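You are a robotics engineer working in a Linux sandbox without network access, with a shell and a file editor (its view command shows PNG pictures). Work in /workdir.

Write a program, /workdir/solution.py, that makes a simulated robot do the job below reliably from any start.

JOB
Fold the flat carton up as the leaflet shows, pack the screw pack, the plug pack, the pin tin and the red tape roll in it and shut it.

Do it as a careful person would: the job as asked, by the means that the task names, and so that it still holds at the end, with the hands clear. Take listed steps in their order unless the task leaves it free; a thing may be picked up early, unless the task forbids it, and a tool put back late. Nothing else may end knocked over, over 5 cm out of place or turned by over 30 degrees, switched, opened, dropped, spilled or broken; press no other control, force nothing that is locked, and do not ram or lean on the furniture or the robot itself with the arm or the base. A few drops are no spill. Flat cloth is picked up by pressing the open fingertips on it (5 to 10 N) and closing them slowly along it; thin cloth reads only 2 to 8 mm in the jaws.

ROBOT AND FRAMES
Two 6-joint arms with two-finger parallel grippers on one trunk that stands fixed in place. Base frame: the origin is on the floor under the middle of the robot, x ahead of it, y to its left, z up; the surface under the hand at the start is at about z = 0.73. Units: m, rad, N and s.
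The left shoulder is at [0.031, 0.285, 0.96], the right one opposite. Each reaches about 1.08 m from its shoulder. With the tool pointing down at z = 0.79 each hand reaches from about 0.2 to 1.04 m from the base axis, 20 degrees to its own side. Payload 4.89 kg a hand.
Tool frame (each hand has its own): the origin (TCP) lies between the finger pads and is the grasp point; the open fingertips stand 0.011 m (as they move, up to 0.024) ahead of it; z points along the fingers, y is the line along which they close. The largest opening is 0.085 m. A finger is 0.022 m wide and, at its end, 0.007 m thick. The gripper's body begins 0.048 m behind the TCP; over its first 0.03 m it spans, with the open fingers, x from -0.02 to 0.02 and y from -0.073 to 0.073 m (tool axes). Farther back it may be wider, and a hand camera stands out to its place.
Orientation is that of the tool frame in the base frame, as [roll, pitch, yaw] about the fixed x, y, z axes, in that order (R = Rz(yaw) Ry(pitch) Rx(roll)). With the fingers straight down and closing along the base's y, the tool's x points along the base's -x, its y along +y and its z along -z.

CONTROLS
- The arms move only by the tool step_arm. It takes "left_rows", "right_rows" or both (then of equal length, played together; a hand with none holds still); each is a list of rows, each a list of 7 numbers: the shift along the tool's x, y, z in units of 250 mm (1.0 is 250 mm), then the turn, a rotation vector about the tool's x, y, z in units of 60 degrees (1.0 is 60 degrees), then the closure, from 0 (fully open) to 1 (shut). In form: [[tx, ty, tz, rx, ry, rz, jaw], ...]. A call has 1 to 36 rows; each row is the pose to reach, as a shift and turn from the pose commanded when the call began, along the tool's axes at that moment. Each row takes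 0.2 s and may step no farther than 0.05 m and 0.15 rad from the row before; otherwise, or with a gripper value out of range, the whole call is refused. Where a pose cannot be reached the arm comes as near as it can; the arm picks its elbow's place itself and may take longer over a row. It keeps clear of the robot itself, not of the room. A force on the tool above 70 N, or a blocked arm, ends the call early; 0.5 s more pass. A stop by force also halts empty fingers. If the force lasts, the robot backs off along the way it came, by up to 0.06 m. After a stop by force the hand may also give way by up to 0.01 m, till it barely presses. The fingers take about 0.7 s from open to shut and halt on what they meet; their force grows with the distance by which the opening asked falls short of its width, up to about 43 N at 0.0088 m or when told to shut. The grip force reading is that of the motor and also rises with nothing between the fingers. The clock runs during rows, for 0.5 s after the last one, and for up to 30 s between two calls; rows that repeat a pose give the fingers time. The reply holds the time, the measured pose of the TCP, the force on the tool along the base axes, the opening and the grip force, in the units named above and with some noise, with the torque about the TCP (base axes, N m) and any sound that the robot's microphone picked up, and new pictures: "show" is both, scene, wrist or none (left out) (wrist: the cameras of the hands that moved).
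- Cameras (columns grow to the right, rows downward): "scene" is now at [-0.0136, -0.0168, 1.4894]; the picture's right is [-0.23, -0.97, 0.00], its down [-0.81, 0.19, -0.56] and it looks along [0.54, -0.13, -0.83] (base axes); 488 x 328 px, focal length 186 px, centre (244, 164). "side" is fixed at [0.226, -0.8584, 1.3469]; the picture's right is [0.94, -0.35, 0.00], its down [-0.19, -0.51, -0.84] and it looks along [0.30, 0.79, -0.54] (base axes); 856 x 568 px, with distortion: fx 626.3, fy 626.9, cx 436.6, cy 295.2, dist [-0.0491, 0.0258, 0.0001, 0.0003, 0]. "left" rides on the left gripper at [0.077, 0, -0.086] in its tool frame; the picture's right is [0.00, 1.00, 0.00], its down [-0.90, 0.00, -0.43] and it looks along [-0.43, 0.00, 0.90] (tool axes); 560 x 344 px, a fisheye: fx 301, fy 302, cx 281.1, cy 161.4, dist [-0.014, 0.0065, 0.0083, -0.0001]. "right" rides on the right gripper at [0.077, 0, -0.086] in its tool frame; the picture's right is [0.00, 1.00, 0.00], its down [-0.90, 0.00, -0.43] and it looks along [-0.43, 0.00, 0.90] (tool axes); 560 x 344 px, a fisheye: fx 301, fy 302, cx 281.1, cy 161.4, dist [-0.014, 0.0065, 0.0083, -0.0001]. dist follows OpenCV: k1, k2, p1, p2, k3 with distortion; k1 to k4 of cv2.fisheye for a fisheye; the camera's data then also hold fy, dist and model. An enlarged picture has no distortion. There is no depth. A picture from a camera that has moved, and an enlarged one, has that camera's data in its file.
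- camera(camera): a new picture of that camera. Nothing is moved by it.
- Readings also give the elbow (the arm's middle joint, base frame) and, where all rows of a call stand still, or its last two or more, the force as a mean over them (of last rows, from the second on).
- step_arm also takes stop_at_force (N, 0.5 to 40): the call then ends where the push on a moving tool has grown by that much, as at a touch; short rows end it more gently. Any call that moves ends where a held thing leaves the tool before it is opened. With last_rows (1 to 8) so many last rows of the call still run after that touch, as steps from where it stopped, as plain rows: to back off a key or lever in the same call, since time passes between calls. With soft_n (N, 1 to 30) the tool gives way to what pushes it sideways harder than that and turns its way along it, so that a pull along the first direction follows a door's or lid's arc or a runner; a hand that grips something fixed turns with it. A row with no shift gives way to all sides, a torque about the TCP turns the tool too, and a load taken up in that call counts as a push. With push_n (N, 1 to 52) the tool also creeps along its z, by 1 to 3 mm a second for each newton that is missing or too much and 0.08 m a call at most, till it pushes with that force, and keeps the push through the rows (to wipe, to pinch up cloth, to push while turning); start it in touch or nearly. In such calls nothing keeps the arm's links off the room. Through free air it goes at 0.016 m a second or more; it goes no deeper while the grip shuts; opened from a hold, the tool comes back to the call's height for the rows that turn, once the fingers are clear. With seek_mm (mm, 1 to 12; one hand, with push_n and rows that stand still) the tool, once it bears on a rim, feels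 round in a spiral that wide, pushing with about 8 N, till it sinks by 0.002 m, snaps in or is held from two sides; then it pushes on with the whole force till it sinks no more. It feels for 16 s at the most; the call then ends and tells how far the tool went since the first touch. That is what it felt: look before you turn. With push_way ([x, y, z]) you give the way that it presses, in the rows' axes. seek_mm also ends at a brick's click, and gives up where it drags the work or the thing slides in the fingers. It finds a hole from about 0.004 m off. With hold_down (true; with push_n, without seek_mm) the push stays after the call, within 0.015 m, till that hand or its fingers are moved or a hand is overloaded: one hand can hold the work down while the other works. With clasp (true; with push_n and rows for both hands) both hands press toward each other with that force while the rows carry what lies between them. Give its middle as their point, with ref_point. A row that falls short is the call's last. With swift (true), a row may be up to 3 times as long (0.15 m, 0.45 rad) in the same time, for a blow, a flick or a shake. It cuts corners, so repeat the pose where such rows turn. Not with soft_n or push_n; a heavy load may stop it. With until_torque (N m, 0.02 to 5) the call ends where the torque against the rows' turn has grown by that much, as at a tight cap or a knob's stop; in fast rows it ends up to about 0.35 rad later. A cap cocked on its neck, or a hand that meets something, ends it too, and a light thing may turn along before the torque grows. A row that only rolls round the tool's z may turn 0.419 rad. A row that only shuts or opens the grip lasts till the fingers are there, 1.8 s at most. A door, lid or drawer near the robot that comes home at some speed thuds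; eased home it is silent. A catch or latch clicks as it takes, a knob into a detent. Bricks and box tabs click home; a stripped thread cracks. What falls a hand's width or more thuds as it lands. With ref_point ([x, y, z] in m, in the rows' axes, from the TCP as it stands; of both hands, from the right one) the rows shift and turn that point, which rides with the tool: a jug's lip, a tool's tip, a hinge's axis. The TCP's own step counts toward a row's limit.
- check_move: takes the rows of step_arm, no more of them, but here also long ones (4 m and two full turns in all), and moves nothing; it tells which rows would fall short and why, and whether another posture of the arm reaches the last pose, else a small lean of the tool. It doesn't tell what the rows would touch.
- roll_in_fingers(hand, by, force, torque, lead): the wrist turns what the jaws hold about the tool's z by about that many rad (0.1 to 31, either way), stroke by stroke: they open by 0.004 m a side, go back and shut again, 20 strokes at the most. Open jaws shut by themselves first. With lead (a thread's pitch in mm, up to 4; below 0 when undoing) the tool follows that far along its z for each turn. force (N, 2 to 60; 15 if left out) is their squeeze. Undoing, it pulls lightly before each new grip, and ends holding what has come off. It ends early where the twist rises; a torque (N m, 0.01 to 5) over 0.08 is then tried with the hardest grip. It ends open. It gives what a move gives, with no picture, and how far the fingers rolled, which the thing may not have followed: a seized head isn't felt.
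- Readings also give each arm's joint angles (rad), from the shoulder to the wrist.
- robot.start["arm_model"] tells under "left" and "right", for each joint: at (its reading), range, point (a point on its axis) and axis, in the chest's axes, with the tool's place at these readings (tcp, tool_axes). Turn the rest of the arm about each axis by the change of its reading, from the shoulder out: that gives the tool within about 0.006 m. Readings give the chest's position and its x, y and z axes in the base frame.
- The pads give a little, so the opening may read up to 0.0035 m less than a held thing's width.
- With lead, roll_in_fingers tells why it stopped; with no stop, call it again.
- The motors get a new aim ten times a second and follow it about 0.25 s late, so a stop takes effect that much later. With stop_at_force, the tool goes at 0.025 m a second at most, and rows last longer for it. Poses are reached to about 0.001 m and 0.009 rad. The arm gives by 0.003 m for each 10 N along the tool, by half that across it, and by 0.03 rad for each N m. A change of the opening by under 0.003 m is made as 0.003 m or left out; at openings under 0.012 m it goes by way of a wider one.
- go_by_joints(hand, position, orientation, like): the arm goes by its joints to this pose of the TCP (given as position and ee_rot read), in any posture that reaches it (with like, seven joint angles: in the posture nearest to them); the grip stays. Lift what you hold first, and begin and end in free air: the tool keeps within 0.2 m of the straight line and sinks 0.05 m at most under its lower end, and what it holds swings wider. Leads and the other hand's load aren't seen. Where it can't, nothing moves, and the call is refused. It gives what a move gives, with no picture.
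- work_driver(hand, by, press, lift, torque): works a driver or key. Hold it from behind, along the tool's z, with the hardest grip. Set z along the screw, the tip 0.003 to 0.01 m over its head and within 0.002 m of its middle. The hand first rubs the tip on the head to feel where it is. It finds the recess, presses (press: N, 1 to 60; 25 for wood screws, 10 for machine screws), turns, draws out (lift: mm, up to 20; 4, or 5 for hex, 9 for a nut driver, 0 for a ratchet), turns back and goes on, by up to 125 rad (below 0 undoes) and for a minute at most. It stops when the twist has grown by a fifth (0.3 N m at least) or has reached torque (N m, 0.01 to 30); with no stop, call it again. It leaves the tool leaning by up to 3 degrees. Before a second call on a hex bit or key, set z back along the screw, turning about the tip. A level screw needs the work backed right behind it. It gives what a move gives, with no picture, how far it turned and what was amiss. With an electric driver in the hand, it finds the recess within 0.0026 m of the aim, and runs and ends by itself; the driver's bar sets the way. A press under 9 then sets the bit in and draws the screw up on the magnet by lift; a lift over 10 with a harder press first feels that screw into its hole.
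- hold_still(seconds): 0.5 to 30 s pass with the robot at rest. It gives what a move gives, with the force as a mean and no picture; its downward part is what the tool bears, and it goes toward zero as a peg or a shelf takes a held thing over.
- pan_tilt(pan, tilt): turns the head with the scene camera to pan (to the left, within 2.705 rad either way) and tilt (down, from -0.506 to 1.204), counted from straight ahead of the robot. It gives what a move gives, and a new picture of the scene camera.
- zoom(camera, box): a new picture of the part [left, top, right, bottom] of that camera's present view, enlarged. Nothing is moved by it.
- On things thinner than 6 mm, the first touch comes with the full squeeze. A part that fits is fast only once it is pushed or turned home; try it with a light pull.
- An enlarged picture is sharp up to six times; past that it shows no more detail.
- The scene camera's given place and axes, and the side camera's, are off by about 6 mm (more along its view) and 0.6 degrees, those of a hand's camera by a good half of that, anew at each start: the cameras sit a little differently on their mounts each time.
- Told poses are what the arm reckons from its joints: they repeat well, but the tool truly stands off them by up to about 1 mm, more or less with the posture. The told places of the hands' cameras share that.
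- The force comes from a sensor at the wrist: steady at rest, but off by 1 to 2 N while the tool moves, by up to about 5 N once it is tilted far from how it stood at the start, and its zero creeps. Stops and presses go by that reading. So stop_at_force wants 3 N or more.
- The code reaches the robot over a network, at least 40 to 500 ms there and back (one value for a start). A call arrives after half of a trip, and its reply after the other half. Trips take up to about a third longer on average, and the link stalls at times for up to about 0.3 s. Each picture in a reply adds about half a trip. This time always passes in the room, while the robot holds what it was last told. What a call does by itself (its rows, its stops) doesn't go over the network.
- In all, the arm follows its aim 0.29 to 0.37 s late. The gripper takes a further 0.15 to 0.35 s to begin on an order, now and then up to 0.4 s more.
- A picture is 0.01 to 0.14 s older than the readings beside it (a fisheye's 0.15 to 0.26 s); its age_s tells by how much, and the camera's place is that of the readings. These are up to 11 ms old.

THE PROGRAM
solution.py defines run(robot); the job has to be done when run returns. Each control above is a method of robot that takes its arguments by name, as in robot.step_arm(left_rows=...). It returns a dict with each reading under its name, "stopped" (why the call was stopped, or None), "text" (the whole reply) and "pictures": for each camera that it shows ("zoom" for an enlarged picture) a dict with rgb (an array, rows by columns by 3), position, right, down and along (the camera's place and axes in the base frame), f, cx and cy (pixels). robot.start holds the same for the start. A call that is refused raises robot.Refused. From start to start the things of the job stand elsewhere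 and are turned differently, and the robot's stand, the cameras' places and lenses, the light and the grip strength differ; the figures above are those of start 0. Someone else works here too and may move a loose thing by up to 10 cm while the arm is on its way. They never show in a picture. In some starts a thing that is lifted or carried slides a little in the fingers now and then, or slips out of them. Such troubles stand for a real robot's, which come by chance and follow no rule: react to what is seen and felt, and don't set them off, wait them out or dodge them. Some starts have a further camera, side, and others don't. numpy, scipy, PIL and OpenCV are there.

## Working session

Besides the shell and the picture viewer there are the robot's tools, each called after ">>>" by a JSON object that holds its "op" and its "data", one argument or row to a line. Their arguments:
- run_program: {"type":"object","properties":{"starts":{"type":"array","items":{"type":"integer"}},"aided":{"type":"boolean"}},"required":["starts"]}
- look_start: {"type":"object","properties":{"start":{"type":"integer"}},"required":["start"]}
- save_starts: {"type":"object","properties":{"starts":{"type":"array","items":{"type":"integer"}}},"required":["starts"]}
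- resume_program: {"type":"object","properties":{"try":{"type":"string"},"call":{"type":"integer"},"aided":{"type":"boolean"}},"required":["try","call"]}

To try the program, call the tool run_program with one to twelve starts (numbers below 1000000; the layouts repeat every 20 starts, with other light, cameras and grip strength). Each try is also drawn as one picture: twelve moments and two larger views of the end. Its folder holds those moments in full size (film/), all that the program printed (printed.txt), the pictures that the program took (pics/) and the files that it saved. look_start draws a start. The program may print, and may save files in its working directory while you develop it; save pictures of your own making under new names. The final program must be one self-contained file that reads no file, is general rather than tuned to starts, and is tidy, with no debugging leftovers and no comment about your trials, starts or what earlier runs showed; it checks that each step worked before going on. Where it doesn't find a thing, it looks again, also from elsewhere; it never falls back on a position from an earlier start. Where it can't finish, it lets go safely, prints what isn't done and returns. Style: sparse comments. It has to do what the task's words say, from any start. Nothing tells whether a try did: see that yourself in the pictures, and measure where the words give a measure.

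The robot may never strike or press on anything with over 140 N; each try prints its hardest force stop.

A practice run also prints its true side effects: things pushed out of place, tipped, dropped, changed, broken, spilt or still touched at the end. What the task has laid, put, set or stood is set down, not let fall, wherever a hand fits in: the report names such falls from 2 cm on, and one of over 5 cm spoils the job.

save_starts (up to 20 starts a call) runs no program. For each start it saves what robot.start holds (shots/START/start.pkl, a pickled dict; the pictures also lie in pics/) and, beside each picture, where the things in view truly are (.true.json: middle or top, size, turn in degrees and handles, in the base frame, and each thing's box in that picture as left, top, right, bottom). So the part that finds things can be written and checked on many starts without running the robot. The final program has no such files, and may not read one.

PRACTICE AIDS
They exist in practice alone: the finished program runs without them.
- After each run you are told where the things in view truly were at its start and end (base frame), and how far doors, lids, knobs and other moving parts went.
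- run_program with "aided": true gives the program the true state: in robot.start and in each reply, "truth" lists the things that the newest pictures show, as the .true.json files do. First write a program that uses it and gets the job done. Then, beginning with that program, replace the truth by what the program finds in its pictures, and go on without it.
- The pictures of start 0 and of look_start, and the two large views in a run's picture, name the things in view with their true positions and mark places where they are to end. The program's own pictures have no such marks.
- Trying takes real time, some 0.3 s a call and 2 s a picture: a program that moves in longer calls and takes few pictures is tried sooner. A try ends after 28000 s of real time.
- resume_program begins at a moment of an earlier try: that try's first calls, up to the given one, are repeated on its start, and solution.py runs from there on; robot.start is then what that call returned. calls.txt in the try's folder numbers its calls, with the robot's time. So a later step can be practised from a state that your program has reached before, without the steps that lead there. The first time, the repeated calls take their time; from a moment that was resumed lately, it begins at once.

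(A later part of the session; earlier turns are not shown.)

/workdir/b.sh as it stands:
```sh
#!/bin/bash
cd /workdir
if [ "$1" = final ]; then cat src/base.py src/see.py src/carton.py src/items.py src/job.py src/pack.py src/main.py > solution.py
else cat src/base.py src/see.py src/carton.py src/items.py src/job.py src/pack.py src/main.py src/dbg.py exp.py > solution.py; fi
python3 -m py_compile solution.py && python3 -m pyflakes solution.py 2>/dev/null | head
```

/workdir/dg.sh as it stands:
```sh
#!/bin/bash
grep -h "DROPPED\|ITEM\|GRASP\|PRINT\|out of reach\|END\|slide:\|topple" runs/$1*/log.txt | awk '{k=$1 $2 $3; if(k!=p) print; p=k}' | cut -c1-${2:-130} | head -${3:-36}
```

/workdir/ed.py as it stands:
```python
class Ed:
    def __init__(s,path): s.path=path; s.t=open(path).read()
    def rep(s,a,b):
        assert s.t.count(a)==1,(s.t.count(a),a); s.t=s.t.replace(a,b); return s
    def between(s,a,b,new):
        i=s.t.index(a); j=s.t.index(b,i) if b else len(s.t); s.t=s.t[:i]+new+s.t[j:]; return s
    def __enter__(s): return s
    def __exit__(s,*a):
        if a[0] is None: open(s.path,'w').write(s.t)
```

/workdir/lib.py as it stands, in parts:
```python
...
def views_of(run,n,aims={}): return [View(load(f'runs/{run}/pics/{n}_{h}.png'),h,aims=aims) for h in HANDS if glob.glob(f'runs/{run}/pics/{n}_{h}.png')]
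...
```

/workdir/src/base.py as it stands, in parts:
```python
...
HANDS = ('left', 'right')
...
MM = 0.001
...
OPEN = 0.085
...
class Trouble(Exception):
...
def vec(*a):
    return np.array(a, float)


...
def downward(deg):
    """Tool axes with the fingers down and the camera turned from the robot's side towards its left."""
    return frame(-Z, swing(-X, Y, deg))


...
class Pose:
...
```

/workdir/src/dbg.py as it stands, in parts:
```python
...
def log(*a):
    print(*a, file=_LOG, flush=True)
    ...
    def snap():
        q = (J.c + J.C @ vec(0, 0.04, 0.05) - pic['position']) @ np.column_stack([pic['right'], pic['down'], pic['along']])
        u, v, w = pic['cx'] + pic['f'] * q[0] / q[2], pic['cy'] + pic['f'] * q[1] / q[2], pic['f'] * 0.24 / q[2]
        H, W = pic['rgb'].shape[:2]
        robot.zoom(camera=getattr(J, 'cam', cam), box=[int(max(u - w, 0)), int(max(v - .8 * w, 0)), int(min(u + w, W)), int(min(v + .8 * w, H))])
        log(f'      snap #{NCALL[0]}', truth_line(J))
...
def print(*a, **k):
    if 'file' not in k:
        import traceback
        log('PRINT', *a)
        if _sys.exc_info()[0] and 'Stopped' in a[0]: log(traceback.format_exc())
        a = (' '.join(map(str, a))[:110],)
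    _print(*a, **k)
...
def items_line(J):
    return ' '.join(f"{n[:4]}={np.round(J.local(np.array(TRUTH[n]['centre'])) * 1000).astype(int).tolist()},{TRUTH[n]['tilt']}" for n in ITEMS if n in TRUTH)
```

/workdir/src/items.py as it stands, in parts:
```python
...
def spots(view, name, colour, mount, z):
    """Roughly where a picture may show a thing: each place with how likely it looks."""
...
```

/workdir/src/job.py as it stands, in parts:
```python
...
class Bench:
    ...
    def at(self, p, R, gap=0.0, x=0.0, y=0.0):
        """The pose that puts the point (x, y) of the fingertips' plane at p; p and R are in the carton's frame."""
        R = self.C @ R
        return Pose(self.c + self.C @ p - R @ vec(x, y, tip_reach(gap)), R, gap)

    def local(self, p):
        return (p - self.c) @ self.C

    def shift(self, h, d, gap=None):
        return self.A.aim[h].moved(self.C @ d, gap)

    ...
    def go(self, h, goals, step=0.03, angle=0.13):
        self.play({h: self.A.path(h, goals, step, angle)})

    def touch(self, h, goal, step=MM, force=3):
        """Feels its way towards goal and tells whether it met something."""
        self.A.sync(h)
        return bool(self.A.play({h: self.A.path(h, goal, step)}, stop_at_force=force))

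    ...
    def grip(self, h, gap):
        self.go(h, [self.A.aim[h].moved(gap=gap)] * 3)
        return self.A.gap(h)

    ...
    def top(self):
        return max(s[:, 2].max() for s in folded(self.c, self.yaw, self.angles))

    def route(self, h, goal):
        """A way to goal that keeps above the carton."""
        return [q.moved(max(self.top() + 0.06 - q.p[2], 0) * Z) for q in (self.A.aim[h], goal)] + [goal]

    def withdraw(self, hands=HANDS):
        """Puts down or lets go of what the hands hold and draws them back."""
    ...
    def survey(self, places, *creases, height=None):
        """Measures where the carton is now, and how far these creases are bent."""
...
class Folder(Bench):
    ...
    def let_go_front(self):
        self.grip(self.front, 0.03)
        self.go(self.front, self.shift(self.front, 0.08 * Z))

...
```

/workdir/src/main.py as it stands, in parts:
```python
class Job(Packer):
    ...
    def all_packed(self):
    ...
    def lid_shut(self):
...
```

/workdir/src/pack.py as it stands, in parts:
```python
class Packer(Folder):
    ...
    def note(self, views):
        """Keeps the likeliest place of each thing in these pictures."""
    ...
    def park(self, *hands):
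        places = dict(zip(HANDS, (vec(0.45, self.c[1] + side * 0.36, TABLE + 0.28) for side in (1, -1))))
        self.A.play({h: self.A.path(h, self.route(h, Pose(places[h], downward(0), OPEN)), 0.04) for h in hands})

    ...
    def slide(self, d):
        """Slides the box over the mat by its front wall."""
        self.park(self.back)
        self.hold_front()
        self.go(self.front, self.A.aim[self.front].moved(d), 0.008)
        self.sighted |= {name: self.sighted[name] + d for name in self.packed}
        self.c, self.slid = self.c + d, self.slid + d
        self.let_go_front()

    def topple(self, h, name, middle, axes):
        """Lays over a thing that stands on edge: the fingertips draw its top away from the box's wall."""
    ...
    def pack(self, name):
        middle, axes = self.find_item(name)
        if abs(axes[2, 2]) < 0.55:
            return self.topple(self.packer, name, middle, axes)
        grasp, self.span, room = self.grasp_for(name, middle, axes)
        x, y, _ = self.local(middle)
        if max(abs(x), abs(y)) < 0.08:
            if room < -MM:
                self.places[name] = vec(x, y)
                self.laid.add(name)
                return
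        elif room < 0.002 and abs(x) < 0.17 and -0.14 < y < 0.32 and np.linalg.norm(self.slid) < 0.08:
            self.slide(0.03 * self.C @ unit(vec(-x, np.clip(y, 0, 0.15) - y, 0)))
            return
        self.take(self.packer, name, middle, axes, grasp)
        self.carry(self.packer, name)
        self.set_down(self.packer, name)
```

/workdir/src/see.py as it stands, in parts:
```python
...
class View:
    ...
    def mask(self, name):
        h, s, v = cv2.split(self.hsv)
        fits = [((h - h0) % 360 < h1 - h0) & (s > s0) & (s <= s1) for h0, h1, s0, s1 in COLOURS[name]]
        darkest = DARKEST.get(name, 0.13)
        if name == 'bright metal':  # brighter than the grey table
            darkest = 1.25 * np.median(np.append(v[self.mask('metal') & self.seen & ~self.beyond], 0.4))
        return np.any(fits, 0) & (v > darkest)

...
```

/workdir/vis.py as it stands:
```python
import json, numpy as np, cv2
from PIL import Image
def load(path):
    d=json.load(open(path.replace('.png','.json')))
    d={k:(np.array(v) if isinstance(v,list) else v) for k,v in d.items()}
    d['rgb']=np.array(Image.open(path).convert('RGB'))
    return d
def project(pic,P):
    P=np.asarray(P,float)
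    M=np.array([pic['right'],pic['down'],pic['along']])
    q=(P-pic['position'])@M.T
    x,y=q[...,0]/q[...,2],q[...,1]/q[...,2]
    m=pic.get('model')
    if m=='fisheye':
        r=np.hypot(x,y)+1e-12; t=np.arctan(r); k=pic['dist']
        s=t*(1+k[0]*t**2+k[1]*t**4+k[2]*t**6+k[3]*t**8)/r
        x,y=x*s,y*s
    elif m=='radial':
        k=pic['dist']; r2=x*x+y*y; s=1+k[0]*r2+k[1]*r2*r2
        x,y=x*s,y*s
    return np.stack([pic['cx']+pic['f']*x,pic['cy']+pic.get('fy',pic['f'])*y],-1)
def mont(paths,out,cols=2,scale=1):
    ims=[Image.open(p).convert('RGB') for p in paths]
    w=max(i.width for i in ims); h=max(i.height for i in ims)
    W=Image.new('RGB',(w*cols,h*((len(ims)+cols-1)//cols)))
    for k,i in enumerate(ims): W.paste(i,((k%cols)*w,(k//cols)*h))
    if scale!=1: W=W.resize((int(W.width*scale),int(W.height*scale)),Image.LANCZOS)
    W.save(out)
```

```bash
cd /workdir && python3 - <<'EOF'
from ed import Ed
with Ed('src/pack.py') as e:
    e.rep("""self.slid + d
        self.let_go_front()
""","""self.slid + d
        self.let_go_front()
        self.park(self.front)
""")
    e.rep("""        x, y, _ = self.local(middle)
        if max(""","""        x, y, z = self.local(middle)
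        if max(""")
    e.rep("elif room < 0.002 and abs(x) < 0.17 and -0.14 < y < 0.32 and","elif room < 0.002 and abs(x) < 0.17 and -0.14 < y < 0.32 and z < 0.015 and")
EOF
cat > body_put.txt <<'EOF'
J.laid = set()
puts = PUTS
carry, setd = J.carry, J.set_down
def c(h, name):
    if name not in puts: return carry(h, name)
    p, d = puts.pop(name); q = J.A.aim[h]
    R = J.C.T @ downward(0)
    J.go(h, J.route(h, J.at(vec(*p, 40) * MM, R, q.gap)))
    J.touch(h, J.at(vec(*p, -10) * MM, R, q.gap), 0.004)
    J.grip(h, J.span + 0.012); J.go(h, J.shift(h, 0.1 * Z)); J.loaded = None
    if d:
        J.park(*HANDS); J.slide(J.C @ vec(*d, 0) * MM); J.slid = np.zeros(3)
    J.snap(); log('DROPPED', name, items_line(J))
    raise Trouble('put')
J.carry = c
try:
    J.note(J.survey({J.front: -0.1, J.back: 0.28}))
    J.all_packed(); J.snap(); J.lid_shut()
except Trouble as e:
    print('Stopped', e)
J.withdraw(); J.park(*HANDS)
EOF
sed "s/PUTS/{'screw pack': ((10, 330), (0, 70)), 'plug pack': ((-120, 350), None), 'pin tin': ((0, -135), (0, -25)), 'red tape roll': ((135, 20), (20, 0))}/" body_put.txt | python3 res.py 055_start102 167; bash b.sh
```

```text
t 472 pic 206
['166 469.8 s step_arm\n', '167 472.3 s step_arm\n', '168 476.8 s step_arm\n']
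```

>>> {"op": "resume_program", "data": {
  "try": "055_start102",
  "call": 167,
  "aided": true
}}

```text
start 102: the program ran to its end; ended at 1023 s after 143 calls; force stops 0; side effects: none; picture: runs/064_start102/film.png
truly, at the start (base frame, m): flat carton middle [0.423, -0.034, 0.743], turned -14.0 degrees; screw pack middle [0.49, 0.412, 0.752], turned 10.0 degrees; flat carton inside top [0.424, -0.033, 0.745], turned -14.0 degrees; plug pack middle [0.37, 0.332, 0.752], turned 11.0 degrees; pin tin middle [0.424, -0.284, 0.751], turned -162.0 degrees; red tape roll middle [0.579, -0.179, 0.751], turned 10.0 degrees; flat carton right front ear middle [0.505, -0.164, 0.743], turned to -0.0 degrees (shut 90.0, open 0.0); flat carton right side middle [0.531, -0.062, 0.743], turned to 0.0 degrees (shut 90.0, open 0.0); flat carton front wall middle [0.397, -0.135, 0.743], turned to -0.0 degrees (shut 90.0, open 0.0); flat carton wall top middle [0.39, -0.163, 0.743], turned to -0.0 degrees (shut 90.0, open 0.0); flat carton inner wall middle [0.383, -0.19, 0.743], turned to 0.0 degrees (shut 90.0, open 0.0); flat carton right back ear middle [0.557, 0.038, 0.743], turned to 0.0 degrees (shut 90.0, open 0.0); flat carton board middle [0.451, 0.017, 0.736], turned -89.0 degrees; flat carton lid flap middle [0.498, 0.254, 0.743], turned to 0.0 degrees (shut 90.0, open 0.0); flat carton left front ear middle [0.289, -0.108, 0.743], turned to -0.0 degrees (shut 90.0, open 0.0); flat carton back wall middle [0.449, 0.067, 0.743], turned to -0.0 degrees (shut 90.0, open 0.0)
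truly, at the end (base frame, m): flat carton middle [0.441, 0.036, 0.743], turned -14.0 degrees; screw pack middle [0.516, 0.285, 0.752], turned 0.0 degrees; flat carton inside top [0.441, 0.037, 0.745], turned -14.0 degrees; plug pack middle [0.37, 0.331, 0.752], turned 11.0 degrees; pin tin middle [0.51, -0.291, 0.751], turned -163.0 degrees; red tape roll middle [0.579, -0.179, 0.751], turned 10.0 degrees; flat carton lid flap middle [0.499, 0.267, 0.88], turned to 53.2 degrees (shut 90.0, open 0.0); flat carton left lid wing middle [0.406, 0.222, 0.83], turned to 98.2 degrees (shut 90.0, open 0.0); flat carton lid middle [0.485, 0.211, 0.813], turned to 10.0 degrees (shut 90.0, open 0.0); flat carton right lid wing middle [0.559, 0.183, 0.83], turned to 98.7 degrees (shut 90.0, open 0.0); flat carton wall top middle [0.422, -0.038, 0.794], turned to 89.7 degrees (shut 90.0, open 0.0); flat carton back wall middle [0.465, 0.134, 0.755], turned to 28.3 degrees (shut 90.0, open 0.0); flat carton left back ear middle [0.402, 0.122, 0.768], turned to 93.2 degrees (shut 90.0, open 0.0); flat carton front wall middle [0.421, -0.041, 0.769], turned to 89.4 degrees (shut 90.0, open 0.0); flat carton inner wall middle [0.423, -0.034, 0.769], turned to 89.5 degrees (shut 90.0, open 0.0); flat carton right back ear middle [0.515, 0.093, 0.768], turned to 94.7 degrees (shut 90.0, open 0.0)
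truly, parts that move: flat carton right front ear turns from 90 (shut) to 0 (open) degrees: -0 at the start, -0 to -0 on the way, -0 at the end; flat carton right side turns from 90 (shut) to 0 (open) degrees: 0 at the start, 0 to 91.1 on the way, 91.1 at the end; flat carton front wall turns from 90 (shut) to 0 (open) degrees: -0 at the start, -0 to 89.7 on the way, 89.4 at the end; flat carton wall top turns from 90 (shut) to 0 (open) degrees: -0 at the start, -0 to 90.9 on the way, 89.7 at the end; flat carton inner wall turns from 90 (shut) to 0 (open) degrees: 0 at the start, 0 to 89.7 on the way, 89.5 at the end; flat carton right back ear turns from 90 (shut) to 0 (open) degrees: 0 at the start, 0 to 94.7 on the way, 94.7 at the end; flat carton lid flap turns from 90 (shut) to 0 (open) degrees: 0 at the start, 0 to 53.2 on the way, 53.2 at the end; flat carton left front ear turns from 90 (shut) to 0 (open) degrees: -0 at the start, -0 to 89.6 on the way, 89.6 at the end
Trying again: put
Trying again: the screw pack was not found
Trying again: the screw pack was not found
Trying again: the screw pack was not found
Trying again: the screw pack was not found
Trying again: the screw pack was not found
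Trying again: the screw pack was not found
Trying again: the screw pack was not found
Stopped it did not work in several tries
```

```bash
cd /workdir && bash dg.sh 064 130 90 | grep -v "topple:11[0-9]*<\|touch\|hold_front\|park\|let_go" 
```

```text
   ITEM screw pack left [0.49  0.411 0.752] tilt 2 share 0.38 (array([0.2, 1. , 0.5]), 0)
   GRASP room=83 yaw=-10 gap=58
#185 t=525 slide:1102<c:1479 | F tip=[-0.2, -5.7, 20.1] F=[0, 1, 0] gap=9.5
DROPPED screw pack scre=[11, 260, 9],0 plug=[-141, 269, 9],0 pin =[146, -300, 8],0 red =[185, -175, 8],0
PRINT Trying again: put
PRINT Stopped it did not work in several tries
END true-est=(0.6,0.9,-0.2) fr=89 to=90 in=90 ba=28 li=10 fl=53 s+=91 be+=95 w+=99 s-=91 fe-=90 be-=93 w-=98 scre=[14, 261, 9],0 p
```

```bash
cd /workdir && awk '/DROPPED/{n++} n>=1' runs/064_start102/log.txt | grep "look:" | head -16 | awk '{print $1,$3,$6,$7}' | sed 's/look:[0-9]*<//g; s/:[0-9]*//; s/tip=//; s/\.[0-9]//g' | tr '\n' ';' | cut -c1-900; echo; cat > t14.py <<'EOF'
"""t14.py RUN name calls...: pictures + mask + spots"""
import sys
from lib import *
import lib
run,name=sys.argv[1:3]
S=pickle.load(open(f'runs/{run}/states.pkl','rb')); st=S[max(S)][0]; lib.BRINK[0]=st['mat_x']-0.14
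nums=sorted({int(f.split('/')[-1].split('_')[0]) for h in HANDS for f in glob.glob(f'runs/{run}/pics/*_{h}.png')})
L=open(f'runs/{run}/log.txt').read().splitlines()
looks=list(dict.fromkeys(int(l.split()[0][1:]) for l in L if l.startswith('#') and ' look:' in l))
pic=dict(zip(looks[::-1],nums[::-1]))
ims=[]
for c in sys.argv[3:]:
    for v in views_of(run,'%03d'%pic[int(c.rstrip('lr'))]):
        if c[-1] in 'lr' and v.hand[0]!=c[-1]: continue
        im=(v.rgb*255).astype(np.uint8); im[v.mask(name)&v.seen]=(255,0,255); im[~v.seen]//=3
        for w,p in spots(v,name,name,st['mounts'][v.hand],0.7515):
            print(c,v.hand,round(w,2),np.round((p-st['c'])@st['C']*1000)[:2])
        ims.append(cv2.resize(im,None,fx=.6,fy=.6))
ims+=[ims[0]*0]*(len(ims)%2)
cv2.imwrite('pics/m.png',np.vstack([np.hstack(ims[i:i+2]) for i in range(0,len(ims),2)])[...,::-1])
EOF
```

```text
#190 look_over [-27, 0,;#191 look_out [73, 155,;#192 look_out [197, 319,;#194 examine [10, 260,;#195 examine [11, 259,;#196 look_out [-65, 297,;#197 look_out [252, 179,;#198 look_out [57, 472,;#199 look_out [73, 156,;#200 look_out [196, 321,;#202 examine [11, 259,;#203 examine [11, 259,;#204 look_out [-65, 297,;#205 look_out [252, 180,;#206 look_out [56, 471,;#207 look_over [-28, 0,;
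```

```bash
cd /workdir && python3 - <<'EOF'
from ed import Ed
with Ed('src/pack.py') as e:
    e.between("        for deg in (-40, 40):","            views += self.look","""        x, y, _ = self.local(near)
        under_lid = abs(x) < 0.1 and 0.17 < y < 0.3
        p = near + 0.09 * under_lid * self.C[:, 1]
        for deg in (-40, 40):
            above = Pose(vec(max(p[0], 0.28), p[1], max(self.c[2] + 0.16, self.top() + 0.035)), downward(deg), OPEN)
""")
EOF
bash b.sh
```

```text
(no output)
```

>>> {"op": "resume_program", "data": {
  "try": "055_start102",
  "call": 167,
  "aided": true
}}

```text
start 102: the program ran to its end; ended at 1051 s after 197 calls; force stops 0; side effects: none; picture: runs/065_start102/film.png
truly, at the start (base frame, m): flat carton middle [0.423, -0.034, 0.743], turned -14.0 degrees; screw pack middle [0.49, 0.412, 0.752], turned 10.0 degrees; flat carton inside top [0.424, -0.033, 0.745], turned -14.0 degrees; plug pack middle [0.37, 0.332, 0.752], turned 11.0 degrees; pin tin middle [0.424, -0.284, 0.751], turned -162.0 degrees; red tape roll middle [0.579, -0.179, 0.751], turned 10.0 degrees; flat carton right front ear middle [0.505, -0.164, 0.743], turned to -0.0 degrees (shut 90.0, open 0.0); flat carton right side middle [0.531, -0.062, 0.743], turned to 0.0 degrees (shut 90.0, open 0.0); flat carton front wall middle [0.397, -0.135, 0.743], turned to -0.0 degrees (shut 90.0, open 0.0); flat carton wall top middle [0.39, -0.163, 0.743], turned to -0.0 degrees (shut 90.0, open 0.0); flat carton inner wall middle [0.383, -0.19, 0.743], turned to 0.0 degrees (shut 90.0, open 0.0); flat carton right back ear middle [0.557, 0.038, 0.743], turned to 0.0 degrees (shut 90.0, open 0.0); flat carton board middle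 [0.451, 0.017, 0.736], turned -89.0 degrees; flat carton lid flap middle [0.498, 0.254, 0.743], turned to 0.0 degrees (shut 90.0, open 0.0); flat carton left front ear middle [0.289, -0.108, 0.743], turned to -0.0 degrees (shut 90.0, open 0.0); flat carton back wall middle [0.449, 0.067, 0.743], turned to -0.0 degrees (shut 90.0, open 0.0)
truly, at the end (base frame, m): flat carton middle [0.431, -0.046, 0.743], turned -14.0 degrees; screw pack middle [0.388, -0.068, 0.755], turned -103.0 degrees; flat carton inside top [0.431, -0.045, 0.745], turned -14.0 degrees; plug pack middle [0.475, -0.026, 0.755], turned -103.0 degrees; pin tin middle [0.409, -0.009, 0.754], turned -161.0 degrees; flat carton wall top middle [0.413, -0.12, 0.794], turned to 87.6 degrees (shut 90.0, open 0.0); flat carton left back ear middle [0.392, 0.041, 0.768], turned to 89.5 degrees (shut 90.0, open 0.0); flat carton back wall middle [0.45, 0.032, 0.769], turned to 87.6 degrees (shut 90.0, open 0.0); flat carton front wall middle [0.412, -0.123, 0.769], turned to 89.4 degrees (shut 90.0, open 0.0); flat carton inner wall middle [0.414, -0.116, 0.769], turned to 91.6 degrees (shut 90.0, open 0.0); flat carton lid flap middle [0.415, -0.112, 0.767], turned to 85.1 degrees (shut 90.0, open 0.0); flat carton right back ear middle [0.505, 0.014, 0.768], turned to 89.5 degrees (shut 90.0, open 0.0); flat carton board middle [0.451, 0.017, 0.736], turned -89.0 degrees; flat carton lid middle [0.433, -0.039, 0.791], turned to 94.6 degrees (shut 90.0, open 0.0); flat carton right side middle [0.515, -0.066, 0.769], turned to 91.1 degrees (shut 90.0, open 0.0); flat carton left lid wing middle [0.355, -0.023, 0.771], turned to 97.3 degrees (shut 90.0, open 0.0)
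truly, parts that move: flat carton right front ear turns from 90 (shut) to 0 (open) degrees: -0 at the start, -0 to 89.6 on the way, 89.6 at the end; flat carton right side turns from 90 (shut) to 0 (open) degrees: 0 at the start, 0 to 91.1 on the way, 91.1 at the end; flat carton front wall turns from 90 (shut) to 0 (open) degrees: -0 at the start, -0 to 90.5 on the way, 89.4 at the end; flat carton wall top turns from 90 (shut) to 0 (open) degrees: -0 at the start, -0 to 91 on the way, 87.6 at the end; flat carton inner wall turns from 90 (shut) to 0 (open) degrees: 0 at the start, 0 to 92.4 on the way, 91.6 at the end; flat carton right back ear turns from 90 (shut) to 0 (open) degrees: 0 at the start, 0 to 94.7 on the way, 89.5 at the end; flat carton lid flap turns from 90 (shut) to 0 (open) degrees: 0 at the start, 0 to 100.2 on the way, 85.1 at the end; flat carton left front ear turns from 90 (shut) to 0 (open) degrees: -0 at the start, -0 to 89.6 on the way, 89.6 at the end
Trying again: put
Trying again: put
Trying again: put
Trying again: put
```

```bash
cd /workdir && bash dg.sh 065 130 90 | grep -v "topple:11[0-9]*<\|touch\|hold_front\|park\|let_go" 
```

```text
   ITEM screw pack left [0.489 0.411 0.752] tilt 2 share 0.38 (array([0.6, 1. , 0.1]), 0)
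   GRASP room=80 yaw=-10 gap=58
#185 t=525 slide:1104<c:1481 | F tip=[-0.3, -5.8, 20.6] F=[0, 1, 0] gap=9.5
DROPPED screw pack scre=[10, 260, 9],0 plug=[-141, 269, 9],0 pin =[146, -300, 8],0 red =[185, -175, 8],0
PRINT Trying again: put
   ITEM screw pack left [0.515 0.284 0.752] tilt 14 share 0.11 (array([-0.5,  1. ,  0.5]), 0)
   GRASP room=-14 yaw=1 gap=51
#200 t=567 slide:1104<pack:1221 | F tip=[-4.2, -105.0, 20.7] F=[0, -2, -3] gap=9.5
   ITEM screw pack left [0.515 0.285 0.753] tilt 2 share 0.14 (array([-0.2, -0.1, -0.9]), 0)
   GRASP room=2 yaw=90 gap=67
#212 t=604 slide:1104<pack:1221 | F tip=[-3.5, -105.0, 19.2] F=[0, -1, 0] gap=9.5
   ITEM screw pack left [0.515 0.285 0.753] tilt 2 share 0.16 (array([-0.2,  0.1, -0.6]), 0)
   GRASP room=14 yaw=-0 gap=58
   ITEM plug pack left [0.368 0.331 0.757] tilt 22 share 0.43 (array([ 1.9, -0.3, -5.3]), 0)
   GRASP room=16 yaw=-11 gap=60
DROPPED plug pack scre=[-37, -30, 12],0 plug=[-118, 350, 9],0 pin =[154, -242, 8],0 red =[194, -117, 8],0
PRINT Trying again: put
   ITEM plug pack left [0.384 0.348 0.758] tilt 23 share 0.13 (array([ 2.1, -0. , -5.9]), 0)
   GRASP room=72 yaw=-0 gap=60
   ITEM pin tin right [ 0.511 -0.291  0.753] tilt 4 share 0.99 (array([-0.8, -0.3, -2.1]), 0)
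   GRASP room=67 yaw=0 gap=66
#282 t=825 slide:1104<c:1481 | F tip=[-0.2, -100.0, 19.7] F=[0, 0, -2] gap=9.5
DROPPED pin tin scre=[-37, -30, 12],0 plug=[39, 31, 12],0 pin =[-1, -111, 8],0 red =[194, -92, 8],0
PRINT Trying again: put
   ITEM pin tin right [ 0.386 -0.15   0.753] tilt 7 share 0.89 (array([-0.8, -0.7, -2.2]), 0)
   GRASP room=18 yaw=-75 gap=66
   ITEM red tape roll right [ 0.581 -0.179  0.752] tilt 7 share 1.00 (array([-1.8, -0.2, -0.6]), 0)
   GRASP room=54 yaw=-15 gap=68
#318 t=930 slide:1104<c:1481 | F tip=[19.8, -76.0, 20.6] F=[1, 0, 0] gap=9.5
DROPPED red tape roll scre=[-38, -30, 12],0 plug=[37, 30, 12],0 pin =[-32, 32, 11],0 red =[115, 20, 8],0
PRINT Trying again: put
   ITEM red tape roll right [ 0.55  -0.055  0.754] tilt 6 share 0.96 (array([-0.9, -0.2, -2.6]), 0)
   GRASP room=12 yaw=15 gap=68
END true-est=(-0.4,0.9,-0.6) fr=89 to=88 in=92 ba=88 li=95 fl=85 s+=91 fe+=90 be+=90 w+=98 s-=91 fe-=90 be-=90 w-=97 scre=[-37, -3
```

```bash
cd /workdir; cp src/pack.py src/pack_065.py; echo "" > exp.py; bash b.sh
```

```text
(no output)
```

>>> {"op": "run_program", "data": {
  "starts": [121,124,127,130,131,139],
  "aided": true
}}

```text
start 121: the program ran to its end; ended at 740 s after 258 calls; force stops 0; side effects: none; picture: runs/066_start121/film.png
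truly, at the start (base frame, m): flat carton middle [0.537, 0.037, 0.743], turned -179.0 degrees; screw pack middle [0.795, 0.207, 0.75], turned -44.0 degrees; flat carton inside top [0.537, 0.036, 0.745], turned -179.0 degrees; plug pack middle [0.703, 0.329, 0.748], turned 63.0 degrees; pin tin middle [0.752, -0.28, 0.751], turned 30.0 degrees; red tape roll middle [0.772, -0.354, 0.751], turned 178.0 degrees; flat carton left front ear middle [0.646, 0.145, 0.743], turned to -0.0 degrees (shut 90.0, open 0.0); flat carton lid flap middle [0.545, -0.26, 0.743], turned to 0.0 degrees (shut 90.0, open 0.0); flat carton left lid wing middle [0.644, -0.166, 0.743], turned to 0.0 degrees (shut 90.0, open 0.0); flat carton inner wall middle [0.533, 0.198, 0.743], turned to 0.0 degrees (shut 90.0, open 0.0); flat carton lid middle [0.542, -0.166, 0.743], turned to 0.0 degrees (shut 90.0, open 0.0); flat carton wall top middle [0.534, 0.17, 0.743], turned to -0.0 degrees (shut 90.0, open 0.0); flat carton front wall middle [0.535, 0.142, 0.743], turned to -0.0 degrees (shut 90.0, open 0.0); flat carton board middle [0.63, -0.088, 0.736], turned -90.0 degrees; flat carton left back ear middle [0.651, -0.063, 0.743], turned to 0.0 degrees (shut 90.0, open 0.0); flat carton right lid wing middle [0.441, -0.171, 0.743], turned to -0.0 degrees (shut 90.0, open 0.0)
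truly, at the end (base frame, m): flat carton middle [0.541, 0.037, 0.743], turned -180.0 degrees; screw pack middle [0.579, 0.067, 0.755], turned -90.0 degrees; flat carton inside top [0.541, 0.036, 0.745], turned -180.0 degrees; plug pack middle [0.506, 0.005, 0.755], turned -90.0 degrees; pin tin middle [0.574, 0.006, 0.754], turned 105.0 degrees; red tape roll middle [0.511, 0.067, 0.754], turned -107.0 degrees; flat carton wall top middle [0.541, 0.113, 0.793], turned to 91.1 degrees (shut 90.0, open 0.0); flat carton right back ear middle [0.483, -0.038, 0.768], turned to 92.2 degrees (shut 90.0, open 0.0); flat carton right front ear middle [0.484, 0.113, 0.768], turned to 89.6 degrees (shut 90.0, open 0.0); flat carton back wall middle [0.542, -0.043, 0.769], turned to 87.8 degrees (shut 90.0, open 0.0); flat carton front wall middle [0.541, 0.117, 0.769], turned to 89.4 degrees (shut 90.0, open 0.0); flat carton inner wall middle [0.541, 0.11, 0.769], turned to 88.1 degrees (shut 90.0, open 0.0); flat carton lid flap middle [0.541, 0.105, 0.766], turned to 85.0 degrees (shut 90.0, open 0.0); flat carton left back ear middle [0.6, -0.037, 0.768], turned to 92.4 degrees (shut 90.0, open 0.0); flat carton board middle [0.63, -0.088, 0.736], turned -90.0 degrees; flat carton left front ear middle [0.597, 0.114, 0.768], turned to 89.6 degrees (shut 90.0, open 0.0)
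truly, parts that move: flat carton left front ear turns from 90 (shut) to 0 (open) degrees: -0 at the start, -69.4 to 157.4 on the way, 89.6 at the end; flat carton lid flap turns from 90 (shut) to 0 (open) degrees: 0 at the start, -1.9 to 115.1 on the way, 85 at the end; flat carton left lid wing turns from 90 (shut) to 0 (open) degrees: 0 at the start, 0 to 167.5 on the way, 99.1 at the end; flat carton inner wall turns from 90 (shut) to 0 (open) degrees: 0 at the start, 0 to 107.9 on the way, 88.1 at the end; flat carton lid turns from 90 (shut) to 0 (open) degrees: 0 at the start, -1 to 94.7 on the way, 94.7 at the end; flat carton wall top turns from 90 (shut) to 0 (open) degrees: -0 at the start, -0 to 98.4 on the way, 91.1 at the end; flat carton front wall turns from 90 (shut) to 0 (open) degrees: -0 at the start, -0 to 90.8 on the way, 89.4 at the end; flat carton left back ear turns from 90 (shut) to 0 (open) degrees: 0 at the start, -69.4 to 162.9 on the way, 92.4 at the end
Trying again: the pin tin has moved
The carton is folded, packed and shut.

start 124: the program ran to its end; ended at 512 s after 175 calls; force stops 0; side effects: none; picture: runs/066_start124/film.png
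truly, at the start (base frame, m): flat carton middle [0.442, -0.046, 0.743], turned 168.0 degrees; screw pack middle [0.469, 0.226, 0.752], turned -35.0 degrees; flat carton inside top [0.442, -0.048, 0.745], turned 168.0 degrees; plug pack middle [0.575, 0.258, 0.752], turned 73.0 degrees; pin tin middle [0.619, -0.38, 0.751], turned -149.0 degrees; red tape roll middle [0.491, -0.405, 0.751], turned 44.0 degrees; flat carton inner wall middle [0.476, 0.111, 0.743], turned to 0.0 degrees (shut 90.0, open 0.0); flat carton wall top middle [0.47, 0.083, 0.743], turned to -0.0 degrees (shut 90.0, open 0.0); flat carton left front ear middle [0.573, 0.033, 0.743], turned to -0.0 degrees (shut 90.0, open 0.0); flat carton front wall middle [0.464, 0.056, 0.743], turned to -0.0 degrees (shut 90.0, open 0.0); flat carton left lid wing middle [0.497, -0.269, 0.743], turned to 0.0 degrees (shut 90.0, open 0.0); flat carton left back ear middle [0.529, -0.171, 0.743], turned to 0.0 degrees (shut 90.0, open 0.0); flat carton right front ear middle [0.355, 0.08, 0.743], turned to -0.0 degrees (shut 90.0, open 0.0); flat carton lid middle [0.399, -0.245, 0.743], turned to 0.0 degrees (shut 90.0, open 0.0); flat carton left side middle [0.551, -0.07, 0.743], turned to -0.0 degrees (shut 90.0, open 0.0); flat carton lid flap middle [0.379, -0.337, 0.743], turned to 0.0 degrees (shut 90.0, open 0.0)
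truly, at the end (base frame, m): flat carton middle [0.44, -0.049, 0.743], turned 168.0 degrees; screw pack middle [0.469, 0.226, 0.752], turned -35.0 degrees; flat carton inside top [0.439, -0.051, 0.745], turned 168.0 degrees; plug pack middle [0.575, 0.258, 0.752], turned 73.0 degrees; pin tin middle [0.619, -0.38, 0.751], turned -149.0 degrees; red tape roll middle [0.491, -0.405, 0.751], turned 44.0 degrees; flat carton lid flap middle [0.388, -0.294, 0.88], turned to 0.5 degrees (shut 90.0, open 0.0); flat carton left lid wing middle [0.483, -0.229, 0.838], turned to 99.6 degrees (shut 90.0, open 0.0); flat carton lid middle [0.404, -0.222, 0.821], turned to 0.1 degrees (shut 90.0, open 0.0); flat carton right lid wing middle [0.329, -0.197, 0.838], turned to 101.7 degrees (shut 90.0, open 0.0); flat carton wall top middle [0.455, 0.025, 0.793], turned to 92.4 degrees (shut 90.0, open 0.0); flat carton back wall middle [0.419, -0.146, 0.759], turned to 38.6 degrees (shut 90.0, open 0.0); flat carton left back ear middle [0.482, -0.134, 0.768], turned to 93.9 degrees (shut 90.0, open 0.0); flat carton right front ear middle [0.399, 0.037, 0.768], turned to 89.6 degrees (shut 90.0, open 0.0); flat carton front wall middle [0.456, 0.028, 0.769], turned to 89.4 degrees (shut 90.0, open 0.0); flat carton inner wall middle [0.454, 0.021, 0.769], turned to 86.8 degrees (shut 90.0, open 0.0)
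truly, parts that move: flat carton inner wall turns from 90 (shut) to 0 (open) degrees: 0 at the start, 0 to 109 on the way, 86.8 at the end; flat carton wall top turns from 90 (shut) to 0 (open) degrees: -0 at the start, -0 to 98.4 on the way, 92.4 at the end; flat carton left front ear turns from 90 (shut) to 0 (open) degrees: -0 at the start, -71.3 to 158.1 on the way, 89.6 at the end; flat carton front wall turns from 90 (shut) to 0 (open) degrees: -0 at the start, -0 to 90.8 on the way, 89.4 at the end; flat carton left lid wing turns from 90 (shut) to 0 (open) degrees: 0 at the start, 0 to 168.4 on the way, 99.6 at the end; flat carton left back ear turns from 90 (shut) to 0 (open) degrees: 0 at the start, -71.2 to 160.7 on the way, 93.9 at the end; flat carton right front ear turns from 90 (shut) to 0 (open) degrees: -0 at the start, -69.8 to 156.2 on the way, 89.6 at the end; flat carton lid turns from 90 (shut) to 0 (open) degrees: 0 at the start, -0.9 to 12.9 on the way, 0.1 at the end
Stopped: it did not work in several tries. Not done: fold the lid's wings, fold the lid's flap, pack the four

start 127: the program ran to its end; ended at 747 s after 250 calls; force stops 0; side effects: none; picture: runs/066_start127/film.png
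truly, at the start (base frame, m): flat carton middle [0.588, 0.037, 0.743], turned -180.0 degrees; screw pack middle [0.571, 0.271, 0.752], turned 8.0 degrees; flat carton inside top [0.588, 0.035, 0.745], turned -180.0 degrees; plug pack middle [0.641, 0.339, 0.752], turned -3.0 degrees; pin tin middle [0.697, -0.434, 0.751], turned 55.0 degrees; red tape roll middle [0.558, -0.349, 0.751], turned 60.0 degrees; flat carton inner wall middle [0.588, 0.197, 0.743], turned to 0.0 degrees (shut 90.0, open 0.0); flat carton left front ear middle [0.7, 0.142, 0.743], turned to -0.0 degrees (shut 90.0, open 0.0); flat carton wall top middle [0.588, 0.169, 0.743], turned to -0.0 degrees (shut 90.0, open 0.0); flat carton front wall middle [0.588, 0.141, 0.743], turned to -0.0 degrees (shut 90.0, open 0.0); flat carton left side middle [0.7, 0.037, 0.743], turned to 0.0 degrees (shut 90.0, open 0.0); flat carton lid flap middle [0.589, -0.261, 0.743], turned to 0.0 degrees (shut 90.0, open 0.0); flat carton right front ear middle [0.477, 0.142, 0.743], turned to -0.0 degrees (shut 90.0, open 0.0); flat carton left lid wing middle [0.69, -0.17, 0.743], turned to 0.0 degrees (shut 90.0, open 0.0); flat carton lid middle [0.589, -0.167, 0.743], turned to 0.0 degrees (shut 90.0, open 0.0); flat carton right side middle [0.477, 0.037, 0.743], turned to 0.0 degrees (shut 90.0, open 0.0)
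truly, at the end (base frame, m): flat carton middle [0.59, 0.036, 0.743], turned -179.0 degrees; screw pack middle [0.627, 0.065, 0.755], turned -89.0 degrees; flat carton inside top [0.59, 0.034, 0.745], turned -179.0 degrees; plug pack middle [0.554, 0.003, 0.755], turned -89.0 degrees; pin tin middle [0.621, 0.004, 0.754], turned 146.0 degrees; red tape roll middle [0.559, 0.065, 0.754], turned 150.0 degrees; flat carton right back ear middle [0.533, -0.041, 0.768], turned to 89.5 degrees (shut 90.0, open 0.0); flat carton right front ear middle [0.532, 0.111, 0.768], turned to 89.6 degrees (shut 90.0, open 0.0); flat carton wall top middle [0.589, 0.112, 0.794], turned to 90.5 degrees (shut 90.0, open 0.0); flat carton back wall middle [0.591, -0.044, 0.769], turned to 87.6 degrees (shut 90.0, open 0.0); flat carton front wall middle [0.589, 0.115, 0.769], turned to 89.4 degrees (shut 90.0, open 0.0); flat carton inner wall middle [0.589, 0.108, 0.769], turned to 88.7 degrees (shut 90.0, open 0.0); flat carton lid flap middle [0.589, 0.104, 0.768], turned to 85.3 degrees (shut 90.0, open 0.0); flat carton left front ear middle [0.646, 0.113, 0.768], turned to 89.6 degrees (shut 90.0, open 0.0); flat carton left back ear middle [0.649, -0.039, 0.768], turned to 89.5 degrees (shut 90.0, open 0.0); flat carton board middle [0.599, -0.035, 0.736], turned -90.0 degrees
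truly, parts that move: flat carton inner wall turns from 90 (shut) to 0 (open) degrees: 0 at the start, 0 to 109.8 on the way, 88.7 at the end; flat carton left front ear turns from 90 (shut) to 0 (open) degrees: -0 at the start, -70.3 to 156.2 on the way, 89.6 at the end; flat carton wall top turns from 90 (shut) to 0 (open) degrees: -0 at the start, -0 to 98.4 on the way, 90.5 at the end; flat carton front wall turns from 90 (shut) to 0 (open) degrees: -0 at the start, -0.1 to 90.7 on the way, 89.4 at the end; flat carton left side turns from 90 (shut) to 0 (open) degrees: 0 at the start, 0 to 158.3 on the way, 90.8 at the end; flat carton lid flap turns from 90 (shut) to 0 (open) degrees: 0 at the start, -1 to 116.2 on the way, 85.3 at the end; flat carton right front ear turns from 90 (shut) to 0 (open) degrees: -0 at the start, -70.7 to 158.4 on the way, 89.6 at the end; flat carton left lid wing turns from 90 (shut) to 0 (open) degrees: 0 at the start, 0 to 165.9 on the way, 97.8 at the end
The carton is folded, packed and shut.

start 130: the program ran to its end; ended at 708 s after 254 calls; force stops 0; side effects: none; picture: runs/066_start130/film.png
truly, at the start (base frame, m): flat carton middle [0.573, 0.092, 0.743], turned -180.0 degrees; screw pack middle [0.623, 0.333, 0.752], turned 131.0 degrees; flat carton inside top [0.573, 0.09, 0.745], turned -180.0 degrees; plug pack middle [0.662, 0.436, 0.748], turned -85.0 degrees; pin tin middle [0.59, -0.277, 0.751], turned 165.0 degrees; red tape roll middle [0.603, -0.39, 0.748], turned -169.0 degrees; flat carton lid flap middle [0.573, -0.206, 0.743], turned to 0.0 degrees (shut 90.0, open 0.0); flat carton lid middle [0.573, -0.112, 0.743], turned to 0.0 degrees (shut 90.0, open 0.0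); flat carton right lid wing middle [0.472, -0.115, 0.743], turned to 0.0 degrees (shut 90.0, open 0.0); flat carton left front ear middle [0.685, 0.197, 0.743], turned to -0.0 degrees (shut 90.0, open 0.0); flat carton left lid wing middle [0.674, -0.115, 0.743], turned to 0.0 degrees (shut 90.0, open 0.0); flat carton inner wall middle [0.573, 0.252, 0.743], turned to 0.0 degrees (shut 90.0, open 0.0); flat carton back wall middle [0.573, -0.013, 0.743], turned to -0.0 degrees (shut 90.0, open 0.0); flat carton right back ear middle [0.462, -0.012, 0.743], turned to 0.0 degrees (shut 90.0, open 0.0); flat carton wall top middle [0.573, 0.224, 0.743], turned to 0.0 degrees (shut 90.0, open 0.0); flat carton front wall middle [0.573, 0.196, 0.743], turned to -0.0 degrees (shut 90.0, open 0.0)
truly, at the end (base frame, m): flat carton middle [0.575, 0.091, 0.743], turned -179.0 degrees; screw pack middle [0.611, 0.122, 0.755], turned 91.0 degrees; flat carton inside top [0.575, 0.09, 0.745], turned -179.0 degrees; plug pack middle [0.539, 0.058, 0.755], turned -89.0 degrees; pin tin middle [0.606, 0.061, 0.754], turned -103.0 degrees; red tape roll middle [0.542, 0.121, 0.754], turned -110.0 degrees; flat carton right back ear middle [0.518, 0.014, 0.768], turned to 89.5 degrees (shut 90.0, open 0.0); flat carton wall top middle [0.574, 0.167, 0.793], turned to 90.5 degrees (shut 90.0, open 0.0); flat carton back wall middle [0.576, 0.011, 0.769], turned to 87.6 degrees (shut 90.0, open 0.0); flat carton front wall middle [0.574, 0.171, 0.769], turned to 89.4 degrees (shut 90.0, open 0.0); flat carton inner wall middle [0.574, 0.164, 0.769], turned to 88.7 degrees (shut 90.0, open 0.0); flat carton lid flap middle [0.574, 0.159, 0.767], turned to 85.0 degrees (shut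 90.0, open 0.0); flat carton left front ear middle [0.631, 0.168, 0.768], turned to 89.6 degrees (shut 90.0, open 0.0); flat carton left back ear middle [0.635, 0.016, 0.768], turned to 89.5 degrees (shut 90.0, open 0.0); flat carton board middle [0.583, 0.02, 0.736], turned -90.0 degrees; flat carton right lid wing middle [0.496, 0.085, 0.771], turned to 98.7 degrees (shut 90.0, open 0.0)
truly, parts that move: flat carton lid flap turns from 90 (shut) to 0 (open) degrees: 0 at the start, -2.8 to 114 on the way, 85 at the end; flat carton lid turns from 90 (shut) to 0 (open) degrees: 0 at the start, -1.2 to 94.7 on the way, 94.7 at the end; flat carton right lid wing turns from 90 (shut) to 0 (open) degrees: 0 at the start, 0 to 167.7 on the way, 98.7 at the end; flat carton left front ear turns from 90 (shut) to 0 (open) degrees: -0 at the start, -70 to 159 on the way, 89.6 at the end; flat carton left lid wing turns from 90 (shut) to 0 (open) degrees: 0 at the start, 0 to 166.8 on the way, 97.6 at the end; flat carton inner wall turns from 90 (shut) to 0 (open) degrees: 0 at the start, 0 to 110.4 on the way, 88.7 at the end; flat carton back wall turns from 90 (shut) to 0 (open) degrees: -0 at the start, -0 to 90.6 on the way, 87.6 at the end; flat carton right back ear turns from 90 (shut) to 0 (open) degrees: 0 at the start, -69.8 to 160 on the way, 89.5 at the end
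The carton is folded, packed and shut.

start 131: the program ran to its end; ended at 870 s after 264 calls; force stops 0; side effects: none; picture: runs/066_start131/film.png
truly, at the start (base frame, m): flat carton middle [0.488, -0.123, 0.743], turned -13.0 degrees; screw pack middle [0.604, 0.305, 0.752], turned -3.0 degrees; flat carton inside top [0.488, -0.122, 0.745], turned -13.0 degrees; plug pack middle [0.469, 0.301, 0.752], turned 34.0 degrees; pin tin middle [0.622, -0.355, 0.751], turned 140.0 degrees; red tape roll middle [0.489, -0.437, 0.751], turned 87.0 degrees; flat carton right front ear middle [0.572, -0.251, 0.743], turned to -0.0 degrees (shut 90.0, open 0.0); flat carton inner wall middle [0.451, -0.28, 0.743], turned to 0.0 degrees (shut 90.0, open 0.0); flat carton lid flap middle [0.556, 0.166, 0.743], turned to 0.0 degrees (shut 90.0, open 0.0); flat carton wall top middle [0.458, -0.253, 0.743], turned to -0.0 degrees (shut 90.0, open 0.0); flat carton leaflet middle [0.813, 0.097, 0.863], turned -89.0 degrees; flat carton front wall middle [0.464, -0.225, 0.743], turned to -0.0 degrees (shut 90.0, open 0.0); flat carton right lid wing middle [0.634, 0.054, 0.743], turned to 0.0 degrees (shut 90.0, open 0.0); flat carton lid middle [0.535, 0.074, 0.743], turned to 0.0 degrees (shut 90.0, open 0.0); flat carton right side middle [0.597, -0.149, 0.743], turned to 0.0 degrees (shut 90.0, open 0.0); flat carton left lid wing middle [0.437, 0.101, 0.743], turned to 0.0 degrees (shut 90.0, open 0.0)
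truly, at the end (base frame, m): flat carton middle [0.488, -0.121, 0.743], turned -14.0 degrees; screw pack middle [0.446, -0.141, 0.755], turned -104.0 degrees; flat carton inside top [0.488, -0.12, 0.745], turned -14.0 degrees; plug pack middle [0.532, -0.102, 0.755], turned -104.0 degrees; pin tin middle [0.466, -0.084, 0.754], turned -144.0 degrees; red tape roll middle [0.511, -0.157, 0.754], turned 162.0 degrees; flat carton wall top middle [0.469, -0.195, 0.793], turned to 90.7 degrees (shut 90.0, open 0.0); flat carton left back ear middle [0.45, -0.033, 0.768], turned to 89.5 degrees (shut 90.0, open 0.0); flat carton right front ear middle [0.524, -0.209, 0.768], turned to 89.6 degrees (shut 90.0, open 0.0); flat carton front wall middle [0.468, -0.198, 0.769], turned to 89.4 degrees (shut 90.0, open 0.0); flat carton back wall middle [0.508, -0.044, 0.769], turned to 87.6 degrees (shut 90.0, open 0.0); flat carton inner wall middle [0.47, -0.191, 0.769], turned to 88.5 degrees (shut 90.0, open 0.0); flat carton lid flap middle [0.471, -0.187, 0.768], turned to 85.6 degrees (shut 90.0, open 0.0); flat carton left front ear middle [0.414, -0.181, 0.768], turned to 89.6 degrees (shut 90.0, open 0.0); flat carton right back ear middle [0.563, -0.062, 0.768], turned to 89.5 degrees (shut 90.0, open 0.0); flat carton board middle [0.506, -0.052, 0.736], turned -93.0 degrees
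truly, parts that move: flat carton right front ear turns from 90 (shut) to 0 (open) degrees: -0 at the start, -70.2 to 159.5 on the way, 89.6 at the end; flat carton inner wall turns from 90 (shut) to 0 (open) degrees: 0 at the start, 0 to 110.7 on the way, 88.5 at the end; flat carton lid flap turns from 90 (shut) to 0 (open) degrees: 0 at the start, -1.1 to 115.4 on the way, 85.6 at the end; flat carton wall top turns from 90 (shut) to 0 (open) degrees: -0 at the start, -0 to 98.4 on the way, 90.7 at the end; flat carton front wall turns from 90 (shut) to 0 (open) degrees: -0 at the start, -0 to 90.6 on the way, 89.4 at the end; flat carton right lid wing turns from 90 (shut) to 0 (open) degrees: 0 at the start, 0 to 166.5 on the way, 98.3 at the end; flat carton lid turns from 90 (shut) to 0 (open) degrees: 0 at the start, -1.1 to 94.2 on the way, 94.2 at the end; flat carton right side turns from 90 (shut) to 0 (open) degrees: 0 at the start, 0 to 158.3 on the way, 90.3 at the end
Trying again: the plug pack is not rightly between the fingers
The carton is folded, packed and shut.

start 139: the program ran to its end; ended at 754 s after 253 calls; force stops 0; side effects: none; picture: runs/066_start139/film.png
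truly, at the start (base frame, m): flat carton middle [0.485, -0.126, 0.743], turned -3.0 degrees; screw pack middle [0.498, 0.26, 0.752], turned -108.0 degrees; flat carton inside top [0.486, -0.124, 0.745], turned -3.0 degrees; plug pack middle [0.59, 0.36, 0.752], turned 68.0 degrees; pin tin middle [0.624, -0.334, 0.751], turned 38.0 degrees; red tape roll middle [0.513, -0.386, 0.751], turned -146.0 degrees; flat carton right lid wing middle [0.598, 0.075, 0.743], turned to 0.0 degrees (shut 90.0, open 0.0); flat carton leaflet middle [0.853, 0.072, 0.863], turned -91.0 degrees; flat carton lid middle [0.497, 0.077, 0.743], turned to 0.0 degrees (shut 90.0, open 0.0); flat carton lid flap middle [0.502, 0.172, 0.743], turned to 0.0 degrees (shut 90.0, open 0.0); flat carton right back ear middle [0.603, -0.028, 0.743], turned to 0.0 degrees (shut 90.0, open 0.0); flat carton board middle [0.541, -0.036, 0.736], turned -89.0 degrees; flat carton back wall middle [0.491, -0.021, 0.743], turned to -0.0 degrees (shut 90.0, open 0.0); flat carton inner wall middle [0.476, -0.286, 0.743], turned to 0.0 degrees (shut 90.0, open 0.0); flat carton wall top middle [0.478, -0.258, 0.743], turned to -0.0 degrees (shut 90.0, open 0.0); flat carton front wall middle [0.48, -0.23, 0.743], turned to -0.0 degrees (shut 90.0, open 0.0)
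truly, at the end (base frame, m): flat carton middle [0.487, -0.123, 0.743], turned -4.0 degrees; screw pack middle [0.447, -0.148, 0.755], turned 86.0 degrees; flat carton inside top [0.487, -0.122, 0.745], turned -4.0 degrees; plug pack middle [0.527, -0.094, 0.755], turned -94.0 degrees; pin tin middle [0.461, -0.086, 0.754], turned 139.0 degrees; red tape roll middle [0.515, -0.154, 0.754], turned -30.0 degrees; flat carton wall top middle [0.481, -0.199, 0.794], turned to 90.4 degrees (shut 90.0, open 0.0); flat carton left back ear middle [0.435, -0.043, 0.768], turned to 89.5 degrees (shut 90.0, open 0.0); flat carton front wall middle [0.481, -0.203, 0.769], turned to 89.4 degrees (shut 90.0, open 0.0); flat carton back wall middle [0.493, -0.044, 0.769], turned to 87.7 degrees (shut 90.0, open 0.0); flat carton inner wall middle [0.482, -0.195, 0.769], turned to 88.8 degrees (shut 90.0, open 0.0); flat carton left front ear middle [0.424, -0.195, 0.768], turned to 89.6 degrees (shut 90.0, open 0.0); flat carton right front ear middle [0.538, -0.204, 0.768], turned to 89.6 degrees (shut 90.0, open 0.0); flat carton lid flap middle [0.482, -0.191, 0.766], turned to 84.8 degrees (shut 90.0, open 0.0); flat carton right back ear middle [0.551, -0.052, 0.768], turned to 89.5 degrees (shut 90.0, open 0.0); flat carton board middle [0.541, -0.036, 0.736], turned -89.0 degrees
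truly, parts that move: flat carton right lid wing turns from 90 (shut) to 0 (open) degrees: 0 at the start, 0 to 168.2 on the way, 99 at the end; flat carton lid turns from 90 (shut) to 0 (open) degrees: 0 at the start, -1 to 94.9 on the way, 94.9 at the end; flat carton lid flap turns from 90 (shut) to 0 (open) degrees: 0 at the start, -1.1 to 116.1 on the way, 84.8 at the end; flat carton right back ear turns from 90 (shut) to 0 (open) degrees: 0 at the start, -70.8 to 160.6 on the way, 89.5 at the end; flat carton back wall turns from 90 (shut) to 0 (open) degrees: -0 at the start, -0 to 90.7 on the way, 87.7 at the end; flat carton inner wall turns from 90 (shut) to 0 (open) degrees: 0 at the start, 0 to 113.4 on the way, 88.8 at the end; flat carton wall top turns from 90 (shut) to 0 (open) degrees: -0 at the start, -0 to 98.4 on the way, 90.4 at the end; flat carton front wall turns from 90 (shut) to 0 (open) degrees: -0 at the start, -0 to 90.7 on the way, 89.4 at the end
The carton is folded, packed and shut.
```

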